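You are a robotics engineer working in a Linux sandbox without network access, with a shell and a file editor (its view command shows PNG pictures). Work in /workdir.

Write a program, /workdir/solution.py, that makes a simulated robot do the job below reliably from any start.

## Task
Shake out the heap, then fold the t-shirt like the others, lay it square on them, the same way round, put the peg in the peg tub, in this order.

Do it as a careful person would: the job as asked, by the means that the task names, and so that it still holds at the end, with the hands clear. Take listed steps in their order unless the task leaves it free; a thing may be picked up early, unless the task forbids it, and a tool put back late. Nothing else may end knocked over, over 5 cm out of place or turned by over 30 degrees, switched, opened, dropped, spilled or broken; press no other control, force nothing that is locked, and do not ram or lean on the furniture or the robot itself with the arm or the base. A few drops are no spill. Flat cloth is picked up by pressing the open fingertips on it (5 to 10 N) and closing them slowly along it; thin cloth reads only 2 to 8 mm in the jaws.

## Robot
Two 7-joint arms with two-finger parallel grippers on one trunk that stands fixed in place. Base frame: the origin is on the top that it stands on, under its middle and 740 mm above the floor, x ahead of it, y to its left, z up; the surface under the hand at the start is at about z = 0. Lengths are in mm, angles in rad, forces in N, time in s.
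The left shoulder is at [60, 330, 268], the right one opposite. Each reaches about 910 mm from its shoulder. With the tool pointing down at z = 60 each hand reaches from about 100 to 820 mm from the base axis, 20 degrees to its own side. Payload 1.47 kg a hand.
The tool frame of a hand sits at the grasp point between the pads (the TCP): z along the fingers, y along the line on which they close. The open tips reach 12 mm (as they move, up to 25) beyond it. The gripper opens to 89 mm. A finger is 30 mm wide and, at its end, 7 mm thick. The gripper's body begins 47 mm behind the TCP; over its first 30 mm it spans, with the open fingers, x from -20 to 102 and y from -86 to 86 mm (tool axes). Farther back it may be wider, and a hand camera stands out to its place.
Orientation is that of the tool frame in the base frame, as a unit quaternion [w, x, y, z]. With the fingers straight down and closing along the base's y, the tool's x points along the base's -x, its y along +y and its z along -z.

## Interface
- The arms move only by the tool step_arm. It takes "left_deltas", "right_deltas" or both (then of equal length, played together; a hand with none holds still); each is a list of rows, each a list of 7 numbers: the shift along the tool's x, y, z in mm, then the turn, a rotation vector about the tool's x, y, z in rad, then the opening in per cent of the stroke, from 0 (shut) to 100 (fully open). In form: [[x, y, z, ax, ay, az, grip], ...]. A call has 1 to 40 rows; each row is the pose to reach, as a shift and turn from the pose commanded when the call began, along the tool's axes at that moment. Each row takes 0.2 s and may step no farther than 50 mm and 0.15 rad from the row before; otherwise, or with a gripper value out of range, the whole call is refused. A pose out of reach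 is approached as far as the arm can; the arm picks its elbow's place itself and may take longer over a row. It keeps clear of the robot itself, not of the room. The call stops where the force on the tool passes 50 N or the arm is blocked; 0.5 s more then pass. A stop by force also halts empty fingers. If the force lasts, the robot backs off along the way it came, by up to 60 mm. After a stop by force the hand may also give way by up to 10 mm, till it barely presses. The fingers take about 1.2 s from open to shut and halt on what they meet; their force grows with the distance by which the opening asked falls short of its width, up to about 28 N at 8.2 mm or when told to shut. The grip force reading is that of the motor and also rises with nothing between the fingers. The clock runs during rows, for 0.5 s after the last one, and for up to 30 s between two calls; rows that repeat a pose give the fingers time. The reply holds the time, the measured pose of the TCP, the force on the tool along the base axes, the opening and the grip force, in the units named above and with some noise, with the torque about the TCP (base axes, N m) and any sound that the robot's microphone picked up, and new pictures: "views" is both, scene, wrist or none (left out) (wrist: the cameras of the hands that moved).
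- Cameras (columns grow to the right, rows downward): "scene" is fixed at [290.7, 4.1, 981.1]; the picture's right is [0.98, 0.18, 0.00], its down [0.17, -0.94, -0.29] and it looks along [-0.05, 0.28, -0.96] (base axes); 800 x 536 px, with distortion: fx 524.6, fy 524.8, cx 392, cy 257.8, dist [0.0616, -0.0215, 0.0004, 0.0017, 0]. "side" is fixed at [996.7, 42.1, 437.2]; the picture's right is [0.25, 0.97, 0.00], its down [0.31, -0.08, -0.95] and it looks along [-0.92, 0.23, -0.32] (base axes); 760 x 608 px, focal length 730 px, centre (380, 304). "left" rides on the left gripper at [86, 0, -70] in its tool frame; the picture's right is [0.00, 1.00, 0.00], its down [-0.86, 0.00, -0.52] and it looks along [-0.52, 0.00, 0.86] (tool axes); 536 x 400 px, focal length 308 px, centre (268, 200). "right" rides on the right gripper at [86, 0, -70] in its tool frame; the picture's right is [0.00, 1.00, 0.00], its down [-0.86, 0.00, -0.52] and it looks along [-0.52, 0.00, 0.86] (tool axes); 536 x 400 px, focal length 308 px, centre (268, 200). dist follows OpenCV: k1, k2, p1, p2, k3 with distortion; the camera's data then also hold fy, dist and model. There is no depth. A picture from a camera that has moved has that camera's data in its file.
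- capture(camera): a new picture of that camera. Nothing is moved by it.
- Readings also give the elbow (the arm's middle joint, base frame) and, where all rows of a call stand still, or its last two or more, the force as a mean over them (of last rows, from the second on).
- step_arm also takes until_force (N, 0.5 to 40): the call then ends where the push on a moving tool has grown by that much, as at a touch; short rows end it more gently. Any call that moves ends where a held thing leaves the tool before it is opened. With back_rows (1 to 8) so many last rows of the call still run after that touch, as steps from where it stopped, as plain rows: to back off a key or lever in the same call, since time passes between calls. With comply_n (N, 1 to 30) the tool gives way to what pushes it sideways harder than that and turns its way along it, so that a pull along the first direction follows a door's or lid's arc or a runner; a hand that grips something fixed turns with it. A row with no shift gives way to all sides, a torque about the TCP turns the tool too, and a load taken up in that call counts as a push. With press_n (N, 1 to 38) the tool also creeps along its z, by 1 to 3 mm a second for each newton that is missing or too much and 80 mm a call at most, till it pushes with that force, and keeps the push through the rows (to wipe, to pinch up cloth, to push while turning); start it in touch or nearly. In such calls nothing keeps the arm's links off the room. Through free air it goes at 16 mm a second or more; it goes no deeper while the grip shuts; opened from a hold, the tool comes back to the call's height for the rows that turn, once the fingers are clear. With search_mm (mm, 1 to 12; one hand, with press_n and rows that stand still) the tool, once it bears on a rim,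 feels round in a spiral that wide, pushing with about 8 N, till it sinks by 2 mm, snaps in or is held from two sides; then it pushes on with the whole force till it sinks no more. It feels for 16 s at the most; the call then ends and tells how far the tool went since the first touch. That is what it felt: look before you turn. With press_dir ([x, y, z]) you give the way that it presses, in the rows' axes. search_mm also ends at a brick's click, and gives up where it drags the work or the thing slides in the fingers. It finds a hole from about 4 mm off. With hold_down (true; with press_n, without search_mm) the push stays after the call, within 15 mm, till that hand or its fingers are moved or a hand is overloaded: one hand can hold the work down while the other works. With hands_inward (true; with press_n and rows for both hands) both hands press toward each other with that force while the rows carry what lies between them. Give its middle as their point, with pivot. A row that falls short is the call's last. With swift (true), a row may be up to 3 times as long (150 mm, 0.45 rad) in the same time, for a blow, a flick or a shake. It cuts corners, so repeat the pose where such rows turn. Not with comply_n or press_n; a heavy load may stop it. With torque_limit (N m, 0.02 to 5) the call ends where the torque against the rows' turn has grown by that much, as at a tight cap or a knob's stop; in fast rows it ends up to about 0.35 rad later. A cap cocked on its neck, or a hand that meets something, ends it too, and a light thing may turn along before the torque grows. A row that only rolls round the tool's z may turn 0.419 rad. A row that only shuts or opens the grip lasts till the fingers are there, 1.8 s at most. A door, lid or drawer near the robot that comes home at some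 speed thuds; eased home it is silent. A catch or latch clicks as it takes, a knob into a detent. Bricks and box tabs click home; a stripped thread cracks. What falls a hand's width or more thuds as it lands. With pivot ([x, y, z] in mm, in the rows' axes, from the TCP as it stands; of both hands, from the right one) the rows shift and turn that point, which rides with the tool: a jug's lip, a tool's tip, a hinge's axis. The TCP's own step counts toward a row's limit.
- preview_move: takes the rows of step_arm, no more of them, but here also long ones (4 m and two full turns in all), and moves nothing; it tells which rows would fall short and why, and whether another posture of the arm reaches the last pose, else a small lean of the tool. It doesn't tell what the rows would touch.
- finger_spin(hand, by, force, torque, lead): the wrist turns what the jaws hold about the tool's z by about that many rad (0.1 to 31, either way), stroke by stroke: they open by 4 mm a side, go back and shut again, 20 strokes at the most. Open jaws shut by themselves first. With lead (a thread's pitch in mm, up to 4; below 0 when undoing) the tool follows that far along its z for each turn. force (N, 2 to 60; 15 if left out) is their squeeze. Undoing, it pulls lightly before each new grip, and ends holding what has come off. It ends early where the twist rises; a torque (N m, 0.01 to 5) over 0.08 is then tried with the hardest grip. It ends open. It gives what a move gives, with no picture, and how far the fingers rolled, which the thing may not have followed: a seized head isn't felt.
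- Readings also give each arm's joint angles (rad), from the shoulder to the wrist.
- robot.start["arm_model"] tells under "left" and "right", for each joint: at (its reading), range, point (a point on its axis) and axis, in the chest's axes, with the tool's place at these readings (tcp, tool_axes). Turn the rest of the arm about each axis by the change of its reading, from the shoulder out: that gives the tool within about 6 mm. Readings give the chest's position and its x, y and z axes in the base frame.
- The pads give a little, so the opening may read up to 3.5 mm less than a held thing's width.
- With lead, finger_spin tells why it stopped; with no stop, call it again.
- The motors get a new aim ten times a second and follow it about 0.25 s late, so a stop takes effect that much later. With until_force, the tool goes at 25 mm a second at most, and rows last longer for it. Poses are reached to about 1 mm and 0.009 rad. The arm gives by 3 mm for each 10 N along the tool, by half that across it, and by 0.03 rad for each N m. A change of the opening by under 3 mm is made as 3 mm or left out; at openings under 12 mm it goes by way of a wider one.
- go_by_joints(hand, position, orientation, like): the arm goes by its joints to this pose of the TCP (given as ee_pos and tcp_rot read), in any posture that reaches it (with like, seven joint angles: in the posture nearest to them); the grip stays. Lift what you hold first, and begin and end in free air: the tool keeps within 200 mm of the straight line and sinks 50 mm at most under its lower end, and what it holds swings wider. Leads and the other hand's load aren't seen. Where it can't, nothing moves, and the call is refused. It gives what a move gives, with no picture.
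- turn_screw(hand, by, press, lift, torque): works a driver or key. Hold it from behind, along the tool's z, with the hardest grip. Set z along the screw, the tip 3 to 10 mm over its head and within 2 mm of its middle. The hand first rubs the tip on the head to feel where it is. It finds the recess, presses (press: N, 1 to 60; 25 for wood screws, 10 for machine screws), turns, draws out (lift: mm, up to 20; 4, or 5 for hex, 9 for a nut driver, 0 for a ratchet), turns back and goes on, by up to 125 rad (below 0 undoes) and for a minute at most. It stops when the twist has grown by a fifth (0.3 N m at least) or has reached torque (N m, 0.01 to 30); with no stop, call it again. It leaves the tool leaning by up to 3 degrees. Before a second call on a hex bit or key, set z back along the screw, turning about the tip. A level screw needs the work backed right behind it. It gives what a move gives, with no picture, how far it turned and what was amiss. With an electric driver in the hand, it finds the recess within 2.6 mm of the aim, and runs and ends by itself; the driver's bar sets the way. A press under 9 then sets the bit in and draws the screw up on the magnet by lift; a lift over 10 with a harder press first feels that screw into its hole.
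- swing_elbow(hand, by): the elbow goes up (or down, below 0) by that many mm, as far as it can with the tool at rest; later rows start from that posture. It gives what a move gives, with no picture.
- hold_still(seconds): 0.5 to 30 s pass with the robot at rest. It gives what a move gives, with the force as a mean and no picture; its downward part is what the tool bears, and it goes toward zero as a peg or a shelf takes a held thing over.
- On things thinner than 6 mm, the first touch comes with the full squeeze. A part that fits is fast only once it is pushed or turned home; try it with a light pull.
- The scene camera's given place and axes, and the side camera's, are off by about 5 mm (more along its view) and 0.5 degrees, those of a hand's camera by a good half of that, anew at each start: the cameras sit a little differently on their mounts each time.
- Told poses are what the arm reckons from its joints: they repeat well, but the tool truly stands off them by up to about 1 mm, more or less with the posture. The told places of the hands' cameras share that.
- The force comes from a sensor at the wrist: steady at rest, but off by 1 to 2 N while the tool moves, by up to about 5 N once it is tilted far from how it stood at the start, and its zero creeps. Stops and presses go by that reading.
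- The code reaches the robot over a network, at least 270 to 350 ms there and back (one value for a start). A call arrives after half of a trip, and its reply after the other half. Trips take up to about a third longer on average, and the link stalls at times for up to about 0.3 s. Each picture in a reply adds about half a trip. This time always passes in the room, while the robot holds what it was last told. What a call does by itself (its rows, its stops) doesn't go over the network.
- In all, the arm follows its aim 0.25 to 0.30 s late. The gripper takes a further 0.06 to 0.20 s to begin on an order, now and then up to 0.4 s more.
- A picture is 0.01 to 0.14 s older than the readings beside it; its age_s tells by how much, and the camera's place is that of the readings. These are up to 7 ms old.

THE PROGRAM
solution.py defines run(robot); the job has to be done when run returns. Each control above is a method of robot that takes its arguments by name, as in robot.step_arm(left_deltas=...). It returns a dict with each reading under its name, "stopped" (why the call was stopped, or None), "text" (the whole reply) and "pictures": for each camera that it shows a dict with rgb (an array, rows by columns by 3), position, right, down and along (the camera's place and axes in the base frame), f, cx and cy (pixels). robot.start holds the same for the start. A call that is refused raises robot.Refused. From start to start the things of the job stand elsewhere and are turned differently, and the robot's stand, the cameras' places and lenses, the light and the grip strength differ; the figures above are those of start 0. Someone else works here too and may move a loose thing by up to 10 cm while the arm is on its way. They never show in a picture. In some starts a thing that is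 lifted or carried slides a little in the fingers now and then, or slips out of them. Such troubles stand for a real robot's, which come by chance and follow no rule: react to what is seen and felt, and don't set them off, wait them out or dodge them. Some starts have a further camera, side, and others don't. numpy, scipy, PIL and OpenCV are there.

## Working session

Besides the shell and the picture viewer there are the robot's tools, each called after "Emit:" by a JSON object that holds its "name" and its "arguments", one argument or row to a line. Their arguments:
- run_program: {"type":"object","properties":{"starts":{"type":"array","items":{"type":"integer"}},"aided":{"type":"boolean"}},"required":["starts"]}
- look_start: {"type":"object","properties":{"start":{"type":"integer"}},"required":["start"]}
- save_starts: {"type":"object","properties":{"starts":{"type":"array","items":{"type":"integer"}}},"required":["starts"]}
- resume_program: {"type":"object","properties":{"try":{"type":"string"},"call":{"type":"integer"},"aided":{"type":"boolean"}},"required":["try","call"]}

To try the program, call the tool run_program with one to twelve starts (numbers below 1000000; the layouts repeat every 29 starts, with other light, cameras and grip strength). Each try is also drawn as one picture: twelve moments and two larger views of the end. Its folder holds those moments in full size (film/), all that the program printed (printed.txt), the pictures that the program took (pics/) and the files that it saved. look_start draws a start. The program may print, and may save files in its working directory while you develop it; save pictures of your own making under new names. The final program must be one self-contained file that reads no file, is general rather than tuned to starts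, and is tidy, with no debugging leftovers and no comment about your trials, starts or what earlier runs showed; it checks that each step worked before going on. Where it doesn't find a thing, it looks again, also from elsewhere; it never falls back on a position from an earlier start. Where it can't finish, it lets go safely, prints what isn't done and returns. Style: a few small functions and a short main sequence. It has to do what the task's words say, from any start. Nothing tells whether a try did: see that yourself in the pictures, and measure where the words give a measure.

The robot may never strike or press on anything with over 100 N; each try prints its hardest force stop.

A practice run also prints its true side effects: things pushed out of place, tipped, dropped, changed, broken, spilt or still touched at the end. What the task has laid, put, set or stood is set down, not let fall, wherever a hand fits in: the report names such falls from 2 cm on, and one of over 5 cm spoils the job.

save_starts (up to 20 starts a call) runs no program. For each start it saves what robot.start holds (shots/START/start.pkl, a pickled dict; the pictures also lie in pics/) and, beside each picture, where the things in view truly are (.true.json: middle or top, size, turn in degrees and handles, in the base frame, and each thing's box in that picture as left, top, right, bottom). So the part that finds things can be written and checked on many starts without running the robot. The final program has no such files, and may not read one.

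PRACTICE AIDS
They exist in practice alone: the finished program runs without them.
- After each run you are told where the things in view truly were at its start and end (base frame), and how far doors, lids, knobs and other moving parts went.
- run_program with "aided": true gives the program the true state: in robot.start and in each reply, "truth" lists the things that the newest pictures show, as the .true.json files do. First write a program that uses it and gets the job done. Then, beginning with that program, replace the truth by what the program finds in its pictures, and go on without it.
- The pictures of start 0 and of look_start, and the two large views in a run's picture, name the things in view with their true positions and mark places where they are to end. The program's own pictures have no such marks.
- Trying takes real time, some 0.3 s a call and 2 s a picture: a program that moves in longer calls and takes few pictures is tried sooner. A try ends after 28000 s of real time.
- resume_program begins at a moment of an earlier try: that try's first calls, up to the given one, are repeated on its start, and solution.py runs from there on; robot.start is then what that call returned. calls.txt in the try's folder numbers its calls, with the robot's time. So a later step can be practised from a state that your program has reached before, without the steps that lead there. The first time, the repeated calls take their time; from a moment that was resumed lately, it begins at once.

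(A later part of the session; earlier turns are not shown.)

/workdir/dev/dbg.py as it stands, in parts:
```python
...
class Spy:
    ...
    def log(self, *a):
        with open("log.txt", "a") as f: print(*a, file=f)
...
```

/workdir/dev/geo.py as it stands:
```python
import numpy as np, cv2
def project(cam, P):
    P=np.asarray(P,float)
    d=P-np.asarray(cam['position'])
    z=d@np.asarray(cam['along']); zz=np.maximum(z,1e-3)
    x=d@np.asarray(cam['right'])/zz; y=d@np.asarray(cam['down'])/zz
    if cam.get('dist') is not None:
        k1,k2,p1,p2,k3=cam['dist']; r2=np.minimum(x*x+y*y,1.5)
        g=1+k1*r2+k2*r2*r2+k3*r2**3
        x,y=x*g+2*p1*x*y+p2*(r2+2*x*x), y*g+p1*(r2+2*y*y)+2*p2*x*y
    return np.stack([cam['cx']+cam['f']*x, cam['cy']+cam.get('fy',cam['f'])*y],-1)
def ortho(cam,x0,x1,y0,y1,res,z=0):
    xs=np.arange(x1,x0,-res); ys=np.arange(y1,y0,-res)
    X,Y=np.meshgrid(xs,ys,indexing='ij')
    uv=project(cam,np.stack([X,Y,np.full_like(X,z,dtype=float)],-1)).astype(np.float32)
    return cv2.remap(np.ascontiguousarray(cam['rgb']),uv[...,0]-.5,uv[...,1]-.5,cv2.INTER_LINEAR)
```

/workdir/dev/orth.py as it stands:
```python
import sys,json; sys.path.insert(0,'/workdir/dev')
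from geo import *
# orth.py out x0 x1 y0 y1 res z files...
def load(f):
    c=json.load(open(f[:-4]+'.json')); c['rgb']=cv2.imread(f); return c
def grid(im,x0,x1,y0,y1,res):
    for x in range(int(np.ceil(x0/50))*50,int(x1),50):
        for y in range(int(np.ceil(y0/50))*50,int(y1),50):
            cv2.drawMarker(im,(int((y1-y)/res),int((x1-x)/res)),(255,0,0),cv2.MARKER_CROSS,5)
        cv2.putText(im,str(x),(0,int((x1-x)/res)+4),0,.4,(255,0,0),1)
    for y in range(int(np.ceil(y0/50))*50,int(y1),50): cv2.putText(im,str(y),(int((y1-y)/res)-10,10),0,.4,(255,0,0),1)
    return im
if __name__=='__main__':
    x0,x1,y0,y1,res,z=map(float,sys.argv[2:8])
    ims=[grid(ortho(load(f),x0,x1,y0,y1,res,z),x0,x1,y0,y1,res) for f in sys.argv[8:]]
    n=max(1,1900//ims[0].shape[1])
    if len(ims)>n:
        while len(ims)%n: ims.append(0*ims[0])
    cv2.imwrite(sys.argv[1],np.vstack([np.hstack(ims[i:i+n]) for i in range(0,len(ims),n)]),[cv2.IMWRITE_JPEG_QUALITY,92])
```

Emit:
{"name": "run_program", "arguments": {
  "starts": [0,2,4,5,6,8,12,13,15,19,23,26],
  "aided": true
}}

```text
start 0: the program ran to its end; ended at 91 s after 27 calls; force stops 0; side effects: none; picture: runs/012_start0/film.png
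truly, at the start (base frame, mm): yellow t-shirt middle [342.0, 98.0, 32.0], its own corners (two of the hem, then the upper outer ends) [[287.0, 62.0, 2.0], [326.0, 77.0, 2.0], [421.0, 48.0, 4.0], [306.0, 190.0, 1.0]], the middle of its top edge [422.0, 143.0, 9.0], 25% lying open; peg middle [388.0, 448.0, 8.0], turned -173.0 degrees; peg tub top [217.0, 509.0, 4.0], turned 90.0 degrees; folded teal t-shirt middle [354.0, -163.0, 30.0], turned 96.0 degrees; folded pink t-shirt middle [344.0, -171.0, 10.0], turned 94.0 degrees; peg tub middle [217.0, 509.0, 25.0], turned 90.0 degrees
truly, at the end (base frame, mm): yellow t-shirt middle [352.0, 99.0, 5.0], its own corners (two of the hem, then the upper outer ends) [[519.0, 218.0, 23.0], [519.0, -20.0, 11.0], [310.0, -73.0, 1.0], [263.0, 289.0, 6.0]], the middle of its top edge [190.0, 92.0, 2.0], 93% lying open; peg middle [388.0, 448.0, 8.0], turned -173.0 degrees; peg tub top [217.0, 509.0, 4.0], turned 90.0 degrees; peg tub middle [217.0, 509.0, 25.0], turned 90.0 degrees
s1 span 374.40032688270543 3.5 6.2
s1 open 0.69 [[248, 208, 9], [277, -30, 8], [494, -74, 4], [492, 283, 5]]
s2 span 241.40002004811467 3.5 3.9
s2 open 0.93 [[519, 218, 23], [519, -20, 11], [310, -73, 1], [263, 289, 6]]

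start 2: the program ran to its end; ended at 92 s after 27 calls; force stops 0; side effects: none; picture: runs/012_start2/film.png
truly, at the start (base frame, mm): yellow t-shirt middle [342.0, 98.0, 32.0], its own corners (two of the hem, then the upper outer ends) [[287.0, 62.0, 2.0], [326.0, 77.0, 2.0], [421.0, 48.0, 4.0], [306.0, 190.0, 1.0]], the middle of its top edge [422.0, 143.0, 9.0], 25% lying open; peg middle [401.0, 465.0, 8.0], turned 155.0 degrees; peg tub top [269.0, 509.0, 4.0], turned 86.0 degrees; peg tub middle [269.0, 509.0, 25.0], turned 86.0 degrees; folded teal t-shirt middle [407.0, -210.0, 30.0], turned 61.0 degrees; folded pink t-shirt middle [399.0, -209.0, 10.0], turned 58.0 degrees
truly, at the end (base frame, mm): yellow t-shirt middle [351.0, 101.0, 5.0], its own corners (two of the hem, then the upper outer ends) [[521.0, 220.0, 23.0], [513.0, -11.0, 16.0], [278.0, -88.0, 1.0], [276.0, 276.0, 7.0]], the middle of its top edge [188.0, 98.0, 2.0], 93% lying open; peg middle [401.0, 465.0, 8.0], turned 155.0 degrees; peg tub top [269.0, 509.0, 4.0], turned 86.0 degrees; peg tub middle [269.0, 509.0, 25.0], turned 86.0 degrees; washing basket middle [5.0, 545.0, 38.0], turned 5.0 degrees
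s1 span 370.20159967932454 3.5 6.1
s1 open 0.7 [[255, 211, 11], [283, -23, 2], [492, -72, 3], [504, 284, 7]]
s2 span 240.9000200883881 3.5 4.5
s2 open 0.93 [[521, 220, 23], [513, -11, 16], [278, -88, 1], [276, 276, 7]]

start 4: the program ran to its end; ended at 90 s after 27 calls; force stops 0; side effects: none; picture: runs/012_start4/film.png
truly, at the start (base frame, mm): yellow t-shirt middle [292.0, 148.0, 32.0], its own corners (two of the hem, then the upper outer ends) [[237.0, 112.0, 2.0], [276.0, 127.0, 2.0], [371.0, 98.0, 4.0], [256.0, 240.0, 1.0]], the middle of its top edge [372.0, 193.0, 9.0], 25% lying open; peg middle [384.0, 469.0, 8.0], turned 72.0 degrees; peg tub top [189.0, 532.0, 4.0], turned 90.0 degrees; folded teal t-shirt middle [283.0, -124.0, 30.0], turned 59.0 degrees; folded pink t-shirt middle [275.0, -123.0, 10.0], turned 57.0 degrees; peg tub middle [189.0, 532.0, 25.0], turned 90.0 degrees
truly, at the end (base frame, mm): yellow t-shirt middle [354.0, 154.0, 4.0], its own corners (two of the hem, then the upper outer ends) [[529.0, 275.0, 12.0], [522.0, 39.0, 4.0], [279.0, -32.0, 10.0], [267.0, 345.0, 8.0]], the middle of its top edge [193.0, 150.0, 2.0], 95% lying open; peg middle [384.0, 469.0, 8.0], turned 72.0 degrees; peg tub top [189.0, 532.0, 4.0], turned 90.0 degrees; peg tub middle [189.0, 532.0, 25.0], turned 90.0 degrees
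s1 span 371.8001184833939 4.8 6.0
s1 open 0.69 [[261, 267, 8], [284, 29, 2], [496, -23, 3], [497, 333, 4]]
s2 span 237.2005097873983 3.1 4.8
s2 open 0.95 [[529, 275, 12], [522, 39, 4], [279, -32, 10], [267, 345, 8]]

start 5: the program ran to its end; ended at 51 s after 17 calls; force stops 0; side effects: none; picture: runs/012_start5/film.png
truly, at the start (base frame, mm): yellow t-shirt middle [278.0, 72.0, 32.0], its own corners (two of the hem, then the upper outer ends) [[333.0, 108.0, 2.0], [294.0, 93.0, 2.0], [199.0, 121.0, 4.0], [314.0, -20.0, 1.0]], the middle of its top edge [198.0, 27.0, 9.0], 25% lying open; peg middle [372.0, 420.0, 8.0], turned 90.0 degrees; peg tub top [218.0, 358.0, 4.0], turned 102.0 degrees; peg tub middle [218.0, 358.0, 25.0], turned 102.0 degrees
truly, at the end (base frame, mm): yellow t-shirt middle [278.0, 72.0, 32.0], its own corners (two of the hem, then the upper outer ends) [[333.0, 108.0, 2.0], [294.0, 93.0, 2.0], [199.0, 121.0, 4.0], [314.0, -20.0, 1.0]], the middle of its top edge [198.0, 27.0, 9.0], 25% lying open; peg middle [372.0, 420.0, 8.0], turned 90.0 degrees; peg tub top [218.0, 358.0, 4.0], turned 102.0 degrees; peg tub middle [218.0, 358.0, 25.0], turned 102.0 degrees
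s1 missed 0.0 0.0
s1 span 401.200782012938 0.0 0.0
s1 open 0.25 [[333, 108, 2], [294, 93, 2], [199, 121, 4], [314, -20, 1]]

start 6: the program ran to its end; ended at 90 s after 27 calls; force stops 0; side effects: none; picture: runs/012_start6/film.png
truly, at the start (base frame, mm): yellow t-shirt middle [328.0, 122.0, 32.0], its own corners (two of the hem, then the upper outer ends) [[383.0, 158.0, 2.0], [344.0, 143.0, 2.0], [249.0, 171.0, 4.0], [364.0, 30.0, 1.0]], the middle of its top edge [248.0, 77.0, 9.0], 25% lying open; peg middle [480.0, 417.0, 8.0], turned -108.0 degrees; peg tub top [285.0, 461.0, 4.0], turned 66.0 degrees; peg tub middle [285.0, 461.0, 25.0], turned 66.0 degrees; folded teal t-shirt middle [333.0, -168.0, 30.0], turned 54.0 degrees; folded pink t-shirt middle [325.0, -170.0, 10.0], turned 52.0 degrees
truly, at the end (base frame, mm): yellow t-shirt middle [348.0, 128.0, 4.0], its own corners (two of the hem, then the upper outer ends) [[522.0, 17.0, 22.0], [508.0, 255.0, 12.0], [260.0, 319.0, 1.0], [265.0, -42.0, 11.0]], the middle of its top edge [195.0, 121.0, 7.0], 94% lying open; peg middle [480.0, 417.0, 8.0], turned -108.0 degrees; peg tub top [285.0, 461.0, 4.0], turned 66.0 degrees; peg tub middle [285.0, 461.0, 25.0], turned 66.0 degrees
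s1 span 373.50001310615966 4.8 3.6
s1 open 0.66 [[270, 31, 2], [295, 275, 4], [496, 313, 16], [490, -45, 8]]
s2 span 249.20095256433245 2.4 3.6
s2 open 0.94 [[522, 17, 22], [508, 255, 12], [260, 319, 1], [265, -42, 11]]

start 8: the program ran to its end; ended at 63 s after 18 calls; force stops 0; side effects: pressed on wally- with the arm or base; picture: runs/012_start8/film.png
truly, at the start (base frame, mm): yellow t-shirt middle [392.0, 48.0, 32.0], its own corners (two of the hem, then the upper outer ends) [[337.0, 12.0, 2.0], [376.0, 27.0, 2.0], [471.0, -2.0, 4.0], [356.0, 140.0, 1.0]], the middle of its top edge [472.0, 93.0, 9.0], 25% lying open; peg middle [464.0, 412.0, 8.0], turned 177.0 degrees; peg tub top [303.0, 341.0, 4.0], turned 76.0 degrees; peg tub middle [303.0, 341.0, 25.0], turned 76.0 degrees; folded teal t-shirt middle [416.0, -242.0, 30.0], turned 76.0 degrees
truly, at the end (base frame, mm): yellow t-shirt middle [392.0, 48.0, 32.0], its own corners (two of the hem, then the upper outer ends) [[337.0, 12.0, 2.0], [376.0, 27.0, 2.0], [471.0, -2.0, 4.0], [356.0, 140.0, 1.0]], the middle of its top edge [472.0, 93.0, 9.0], 25% lying open; peg middle [464.0, 412.0, 8.0], turned 177.0 degrees; peg tub top [303.0, 341.0, 4.0], turned 76.0 degrees; peg tub middle [303.0, 341.0, 25.0], turned 76.0 degrees; washing basket middle [95.0, 568.0, 38.0], turned 12.0 degrees
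s1 missed 0.0 0.0
s1 span 402.1 0.0 0.0
s1 open 0.25 [[337, 12, 2], [376, 27, 2], [471, -2, 4], [356, 140, 1]]

start 12: the program ran to its end; ended at 58 s after 18 calls; force stops 0; side effects: pressed on wally- with the arm or base; picture: runs/012_start12/film.png
truly, at the start (base frame, mm): yellow t-shirt middle [428.0, 22.0, 32.0], its own corners (two of the hem, then the upper outer ends) [[483.0, 58.0, 2.0], [444.0, 43.0, 2.0], [349.0, 71.0, 4.0], [464.0, -70.0, 1.0]], the middle of its top edge [348.0, -23.0, 9.0], 25% lying open; peg middle [557.0, 339.0, 8.0], turned -150.0 degrees; peg tub top [431.0, 300.0, 4.0], turned 75.0 degrees; peg tub middle [431.0, 300.0, 25.0], turned 75.0 degrees; washing basket middle [197.0, 538.0, 38.0], turned -11.0 degrees
truly, at the end (base frame, mm): yellow t-shirt middle [428.0, 22.0, 32.0], its own corners (two of the hem, then the upper outer ends) [[483.0, 58.0, 2.0], [444.0, 43.0, 2.0], [349.0, 71.0, 4.0], [464.0, -70.0, 1.0]], the middle of its top edge [348.0, -23.0, 9.0], 25% lying open; peg middle [557.0, 339.0, 8.0], turned -150.0 degrees; peg tub top [431.0, 300.0, 4.0], turned 75.0 degrees; washing basket middle [197.0, 538.0, 38.0], turned -11.0 degrees; peg tub middle [431.0, 300.0, 25.0], turned 75.0 degrees
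s1 missed 0.0 0.0
s1 span 401.5020634868645 0.0 0.0
s1 open 0.25 [[483, 58, 2], [444, 43, 2], [349, 71, 4], [464, -70, 1]]

start 13: the program ran to its end; ended at 58 s after 18 calls; force stops 0; side effects: pressed on wally- with the arm or base; picture: runs/012_start13/film.png
truly, at the start (base frame, mm): yellow t-shirt middle [378.0, 72.0, 32.0], its own corners (two of the hem, then the upper outer ends) [[433.0, 108.0, 2.0], [394.0, 93.0, 2.0], [299.0, 121.0, 4.0], [414.0, -20.0, 1.0]], the middle of its top edge [298.0, 27.0, 9.0], 25% lying open; peg middle [437.0, 373.0, 8.0], turned 50.0 degrees; peg tub top [307.0, 354.0, 4.0], turned 96.0 degrees; peg tub middle [307.0, 354.0, 25.0], turned 96.0 degrees; folded teal t-shirt middle [429.0, -232.0, 30.0], turned 120.0 degrees; folded pink t-shirt middle [425.0, -241.0, 10.0], turned 118.0 degrees
truly, at the end (base frame, mm): yellow t-shirt middle [378.0, 72.0, 32.0], its own corners (two of the hem, then the upper outer ends) [[433.0, 108.0, 2.0], [394.0, 93.0, 2.0], [299.0, 121.0, 4.0], [414.0, -20.0, 1.0]], the middle of its top edge [298.0, 27.0, 9.0], 25% lying open; peg middle [437.0, 373.0, 8.0], turned 50.0 degrees; peg tub top [307.0, 354.0, 4.0], turned 96.0 degrees; peg tub middle [307.0, 354.0, 25.0], turned 96.0 degrees; washing basket middle [11.0, 561.0, 38.0], turned 12.0 degrees
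s1 span 402.300597123621 0.0 0.0
s1 open 0.25 [[433, 108, 2], [394, 93, 2], [299, 121, 4], [414, -20, 1]]

start 15: the program ran to its end; ended at 57 s after 17 calls; force stops 0; side effects: pressed on wally- with the arm or base; picture: runs/012_start15/film.png
truly, at the start (base frame, mm): yellow t-shirt middle [378.0, 172.0, 32.0], its own corners (two of the hem, then the upper outer ends) [[433.0, 208.0, 2.0], [394.0, 193.0, 2.0], [299.0, 221.0, 4.0], [414.0, 80.0, 1.0]], the middle of its top edge [298.0, 127.0, 9.0], 25% lying open; peg middle [521.0, 507.0, 8.0], turned 63.0 degrees; peg tub top [395.0, 536.0, 4.0], turned 175.0 degrees; peg tub middle [395.0, 536.0, 25.0], turned 175.0 degrees; folded teal t-shirt middle [388.0, -134.0, 30.0], turned 66.0 degrees; folded pink t-shirt middle [380.0, -131.0, 10.0], turned 63.0 degrees; washing basket middle [132.0, 583.0, 38.0], turned 21.0 degrees
truly, at the end (base frame, mm): yellow t-shirt middle [378.0, 172.0, 32.0], its own corners (two of the hem, then the upper outer ends) [[433.0, 208.0, 2.0], [394.0, 193.0, 2.0], [299.0, 221.0, 4.0], [414.0, 80.0, 1.0]], the middle of its top edge [298.0, 127.0, 9.0], 25% lying open; peg middle [521.0, 507.0, 8.0], turned 63.0 degrees; peg tub top [395.0, 536.0, 4.0], turned 175.0 degrees; peg tub middle [395.0, 536.0, 25.0], turned 175.0 degrees; washing basket middle [132.0, 583.0, 38.0], turned 21.0 degrees
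s1 missed 0.0 0.0
s1 span 401.20010997065975 0.0 0.0
s1 open 0.25 [[433, 208, 2], [394, 193, 2], [299, 221, 4], [414, 80, 1]]

start 19: the program ran to its end; ended at 87 s after 27 calls; force stops 0; side effects: none; picture: runs/012_start19/film.png
truly, at the start (base frame, mm): yellow t-shirt middle [342.0, -2.0, 32.0], its own corners (two of the hem, then the upper outer ends) [[287.0, -38.0, 2.0], [326.0, -23.0, 2.0], [421.0, -52.0, 4.0], [306.0, 90.0, 1.0]], the middle of its top edge [422.0, 43.0, 9.0], 25% lying open; peg middle [429.0, 351.0, 8.0], turned -38.0 degrees; peg tub top [240.0, 353.0, 4.0], turned 94.0 degrees; peg tub middle [240.0, 353.0, 25.0], turned 94.0 degrees; folded teal t-shirt middle [409.0, -289.0, 30.0], turned 108.0 degrees; folded pink t-shirt middle [402.0, -301.0, 10.0], turned 105.0 degrees
truly, at the end (base frame, mm): yellow t-shirt middle [349.0, -5.0, 4.0], its own corners (two of the hem, then the upper outer ends) [[517.0, 117.0, 22.0], [521.0, -119.0, 6.0], [271.0, -200.0, 4.0], [270.0, 178.0, 3.0]], the middle of its top edge [190.0, -10.0, 2.0], 96% lying open; peg middle [429.0, 351.0, 8.0], turned -38.0 degrees; peg tub top [240.0, 353.0, 4.0], turned 94.0 degrees; peg tub middle [240.0, 353.0, 25.0], turned 94.0 degrees; washing basket middle [77.0, 576.0, 38.0], turned 1.0 degrees
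s1 span 371.4000527148092 4.1 4.3
s1 open 0.69 [[262, 108, 11], [292, -133, 2], [489, -169, 12], [499, 183, 18]]
s2 span 248.00001953124922 4.3 4.1
s2 open 0.96 [[517, 117, 22], [521, -119, 6], [271, -200, 4], [270, 178, 3]]

start 23: the program ran to its end; ended at 53 s after 17 calls; force stops 0; side effects: none; picture: runs/012_start23/film.png
truly, at the start (base frame, mm): yellow t-shirt middle [392.0, 148.0, 32.0], its own corners (two of the hem, then the upper outer ends) [[337.0, 112.0, 2.0], [376.0, 127.0, 2.0], [471.0, 98.0, 4.0], [356.0, 240.0, 1.0]], the middle of its top edge [472.0, 193.0, 9.0], 25% lying open; peg middle [481.0, 534.0, 8.0], turned 50.0 degrees; peg tub top [325.0, 501.0, 4.0], turned 88.0 degrees; peg tub middle [325.0, 501.0, 25.0], turned 88.0 degrees; folded teal t-shirt middle [417.0, -110.0, 30.0], turned 94.0 degrees; folded pink t-shirt middle [407.0, -116.0, 10.0], turned 91.0 degrees
truly, at the end (base frame, mm): yellow t-shirt middle [392.0, 148.0, 32.0], its own corners (two of the hem, then the upper outer ends) [[337.0, 112.0, 2.0], [376.0, 127.0, 2.0], [471.0, 98.0, 4.0], [356.0, 240.0, 1.0]], the middle of its top edge [472.0, 193.0, 9.0], 25% lying open; peg middle [481.0, 534.0, 8.0], turned 50.0 degrees; peg tub top [325.0, 501.0, 4.0], turned 88.0 degrees; peg tub middle [325.0, 501.0, 25.0], turned 88.0 degrees; washing basket middle [50.0, 648.0, 38.0], turned -13.0 degrees
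s1 missed 0.0 0.0
s1 span 401.70147668759995 0.0 0.0
s1 open 0.25 [[337, 112, 2], [376, 127, 2], [471, 98, 4], [356, 240, 1]]

start 26: the program ran to its end; ended at 56 s after 18 calls; force stops 0; side effects: pressed on wally- with the arm or base; picture: runs/012_start26/film.png
truly, at the start (base frame, mm): yellow t-shirt middle [378.0, 72.0, 32.0], its own corners (two of the hem, then the upper outer ends) [[433.0, 108.0, 2.0], [394.0, 93.0, 2.0], [299.0, 121.0, 4.0], [414.0, -20.0, 1.0]], the middle of its top edge [298.0, 27.0, 9.0], 25% lying open; peg middle [461.0, 428.0, 8.0], turned 62.0 degrees; peg tub top [271.0, 456.0, 4.0], turned 94.0 degrees; peg tub middle [271.0, 456.0, 25.0], turned 94.0 degrees; folded teal t-shirt middle [439.0, -221.0, 30.0], turned 81.0 degrees; folded pink t-shirt middle [431.0, -216.0, 10.0], turned 79.0 degrees
truly, at the end (base frame, mm): yellow t-shirt middle [378.0, 72.0, 32.0], its own corners (two of the hem, then the upper outer ends) [[433.0, 108.0, 2.0], [394.0, 93.0, 2.0], [299.0, 121.0, 4.0], [414.0, -20.0, 1.0]], the middle of its top edge [298.0, 27.0, 9.0], 25% lying open; peg middle [461.0, 428.0, 8.0], turned 62.0 degrees; peg tub top [271.0, 456.0, 4.0], turned 94.0 degrees; peg tub middle [271.0, 456.0, 25.0], turned 94.0 degrees; washing basket middle [13.0, 559.0, 38.0], turned 18.0 degrees
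s1 missed 0.0 0.0
s1 span 401.8005978521749 0.0 0.0
s1 open 0.25 [[433, 108, 2], [394, 93, 2], [299, 121, 4], [414, -20, 1]]
```

```bash
cd /workdir
for s in 8 13 5; do echo == $s; head -9 runs/012_start$s/log.txt | grep -v LOOK | sed -E 's/ F\[[^]]*\]//g; s/wall [0-9]+ //; s/\[\[.*//' | cut -c1-330; done
```

```text
== 8
1 go_by_joints 5.1 l[207, 430, 376] w88.8 q[-1.2, -1.3, -0.1, 2.6, 0.4, 1.7, -1.1] ez386 r[387, 56, 351] w88.8 q[0.8, 0.1, 0.1, 1.6, -0.0, 1.5, -2.3] ez554  
2 go_by_joints 10.0 l[207, 430, 376] w88.8 q[-1.2, -1.3, -0.1, 2.6, 0.4, 1.7, -1.1] ez386 r[227, -200, 375] w88.8 q[1.2, -1.2, 0.0, 2.6, -0.5, 1.6, 1.1] ez420  
3 step_arm 11.7 l[206, 430, 376] w88.8 q[-1.1, -0.9, -0.2, 2.4, 0.5, 1.9, -1.1] ez491 r[226, -200, 376] w88.8 q[1.1, -0.9, 0.1, 2.4, -0.5, 1.8, 1.1] ez497  
4 step_arm 14.7 l[206, 430, 376] w88.8 q[-1.1, -0.9, -0.2, 2.4, 0.5, 1.9, -1.1] ez490 r[289, 48, 227] w88.8 q[1.0, -0.2, 0.2, 2.4, -0.6, 0.9, 1.6] ez565  
5 step_arm 16.7 l[206, 430, 376] w88.8 q[-1.1, -0.9, -0.2, 2.4, 0.5, 1.9, -1.1] ez490 r[258, 48, 376] w88.8 q[1.1, -0.3, 0.2, 2.1, -0.5, 1.3, 1.4] ez562  
6 go_by_joints 18.6 l[206, 430, 376] w88.8 q[-1.1, -0.9, -0.2, 2.4, 0.5, 1.9, -1.1] ez490 r[459, 5, 250] w88.8 q[0.8, 0.2, -0.1, 1.8, 0.0, 1.2, 1.6] ez549  
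7 step_arm 25.0 l[203, 440, 384] w88.8 q[-0.6, -1.0, -0.5, 2.4, 0.3, 1.8, -0.8] ez461 r[459, 6, 250] w88.8 q[0.8, 0.2, -0.1, 1.8, 0.0, 1.2, 1.6] ez549 ['the left forearm leant on something, up to 148 N', 'hardest press of base, trunk or arm so far: 148 N', 'stops so far: 1', 'stopped in row 1 (left hand): the arm was blocked (fo
== 13
1 go_by_joints 5.1 l[206, 430, 376] w88.8 q[-1.2, -1.3, -0.1, 2.6, 0.4, 1.7, -1.1] ez386 r[463, 2, 343] w88.8 q[0.5, 0.2, 0.2, 1.5, -0.0, 1.5, -2.4] ez549  
2 go_by_joints 10.2 l[206, 430, 376] w88.8 q[-1.2, -1.3, -0.1, 2.6, 0.4, 1.7, -1.1] ez386 r[226, -200, 375] w88.8 q[1.2, -1.2, 0.0, 2.6, -0.5, 1.6, 1.1] ez419  
3 step_arm 12.1 l[207, 430, 376] w88.8 q[-1.1, -0.9, -0.2, 2.4, 0.5, 1.9, -1.1] ez491 r[226, -200, 375] w88.8 q[1.1, -0.9, 0.1, 2.4, -0.5, 1.8, 1.1] ez498  
4 step_arm 15.5 l[206, 430, 375] w88.8 q[-1.1, -0.9, -0.2, 2.4, 0.5, 1.9, -1.1] ez491 r[275, 72, 227] w88.8 q[1.0, -0.1, 0.3, 2.3, -0.6, 0.9, 1.6] ez565  
5 step_arm 17.6 l[206, 430, 375] w88.8 q[-1.1, -0.9, -0.2, 2.4, 0.5, 1.9, -1.1] ez491 r[245, 71, 376] w88.8 q[1.1, -0.3, 0.2, 2.0, -0.5, 1.3, 1.5] ez564  
6 go_by_joints 19.4 l[207, 430, 375] w88.8 q[-1.1, -0.9, -0.2, 2.4, 0.5, 1.9, -1.1] ez491 r[408, -7, 249] w88.8 q[0.8, 0.0, -0.1, 2.0, -0.0, 1.2, 1.6] ez561  
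7 step_arm 22.2 l[204, 438, 375] w88.8 q[-0.6, -1.1, -0.5, 2.4, 0.3, 1.7, -0.7] ez453 r[408, -6, 250] w88.8 q[0.8, 0.0, -0.1, 2.0, -0.0, 1.2, 1.6] ez561 ['the left forearm leant on something, up to 179 N', 'hardest press of base, trunk or arm so far: 179 N', 'stops so far: 1', 'stopped in row 1 (left hand): the arm was blocked (
== 5
1 go_by_joints 5.3 l[206, 430, 376] w88.7 q[-1.2, -1.3, -0.1, 2.6, 0.4, 1.7, -1.1] ez386 r[318, 34, 370] w88.7 q[0.9, -0.1, 0.1, 1.7, 0.0, 1.5, -2.2] ez565  
2 go_by_joints 10.1 l[206, 430, 376] w88.7 q[-1.2, -1.3, -0.1, 2.6, 0.4, 1.7, -1.1] ez386 r[226, -200, 375] w88.7 q[1.2, -1.2, 0.0, 2.6, -0.5, 1.6, 1.1] ez420  
3 step_arm 11.8 l[206, 430, 376] w88.7 q[-1.1, -0.9, -0.2, 2.4, 0.5, 1.9, -1.1] ez489 r[227, -200, 376] w88.7 q[1.1, -0.9, 0.1, 2.4, -0.5, 1.8, 1.1] ez498  
4 step_arm 14.8 l[206, 430, 376] w88.7 q[-1.1, -0.9, -0.2, 2.4, 0.5, 1.9, -1.1] ez489 r[174, 66, 229] w88.7 q[1.1, -0.2, 0.4, 2.3, -0.5, 1.1, 1.8] ez564 ['right hand out of reach, approached as far as the arm can: row 8 (row 8: the arm would meet the other arm; short by 6.0 mm and 0.0 rad)'] 
5 step_arm 16.2 l[206, 430, 376] w88.7 q[-1.1, -0.9, -0.2, 2.4, 0.5, 1.9, -1.1] ez489 r[166, 68, 268] w88.7 q[1.1, -0.3, 0.5, 2.3, -0.5, 1.1, 1.7] ez563 ['right hand out of reach, approached as far as the arm can: row 2 (row 2: the arm would meet the other arm; short by 35.0 mm and 0.0 rad)'] 
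6 go_by_joints 18.1 l[207, 430, 376] w88.7 q[-1.1, -0.9, -0.2, 2.4, 0.5, 1.9, -1.1] ez489 r[309, -6, 250] w88.7 q[0.7, -0.2, 0.2, 2.2, 0.0, 1.2, 1.8] ez565  
7 step_arm 22.1 l[208, 261, 245] w35.5 q[-0.2, -1.6, 0.1, 2.9, 0.4, 1.6, 0.9] ez302 r[309, -8, 178] w35.9 q[0.7, -0.2, 0.2, 2.4, 0.0, 0.9, 1.8] ez565 ["left hand out of reach, approached as far as the arm can: row 9 (row 9: the arm would meet the robot's body; short by 27.0 mm and 0.122 rad)"] 
```

```bash
cd /workdir
ls runs/012_start0/pics/*.png | xargs -n1 basename | tr '\n' ' '; f() { ls runs/012_start$1/pics/*right.png | sed -n "$2p"; }; python3 dev/orth.py v/a.jpg 130 570 -110 340 0.95 5 $(f 0 3) $(f 0 5) $(f 0 6) $(f 4 6) $(f 6 3) $(f 6 5) $(f 6 6) $(f 2 5)
```

```text
000_left.png 000_right.png 000_scene.png 000_side.png 004_left.png 004_right.png 004_scene.png 005_right.png 006_right.png 020_side.png 024_left.png 024_right.png 034_side.png 038_left.png 038_right.png 
```

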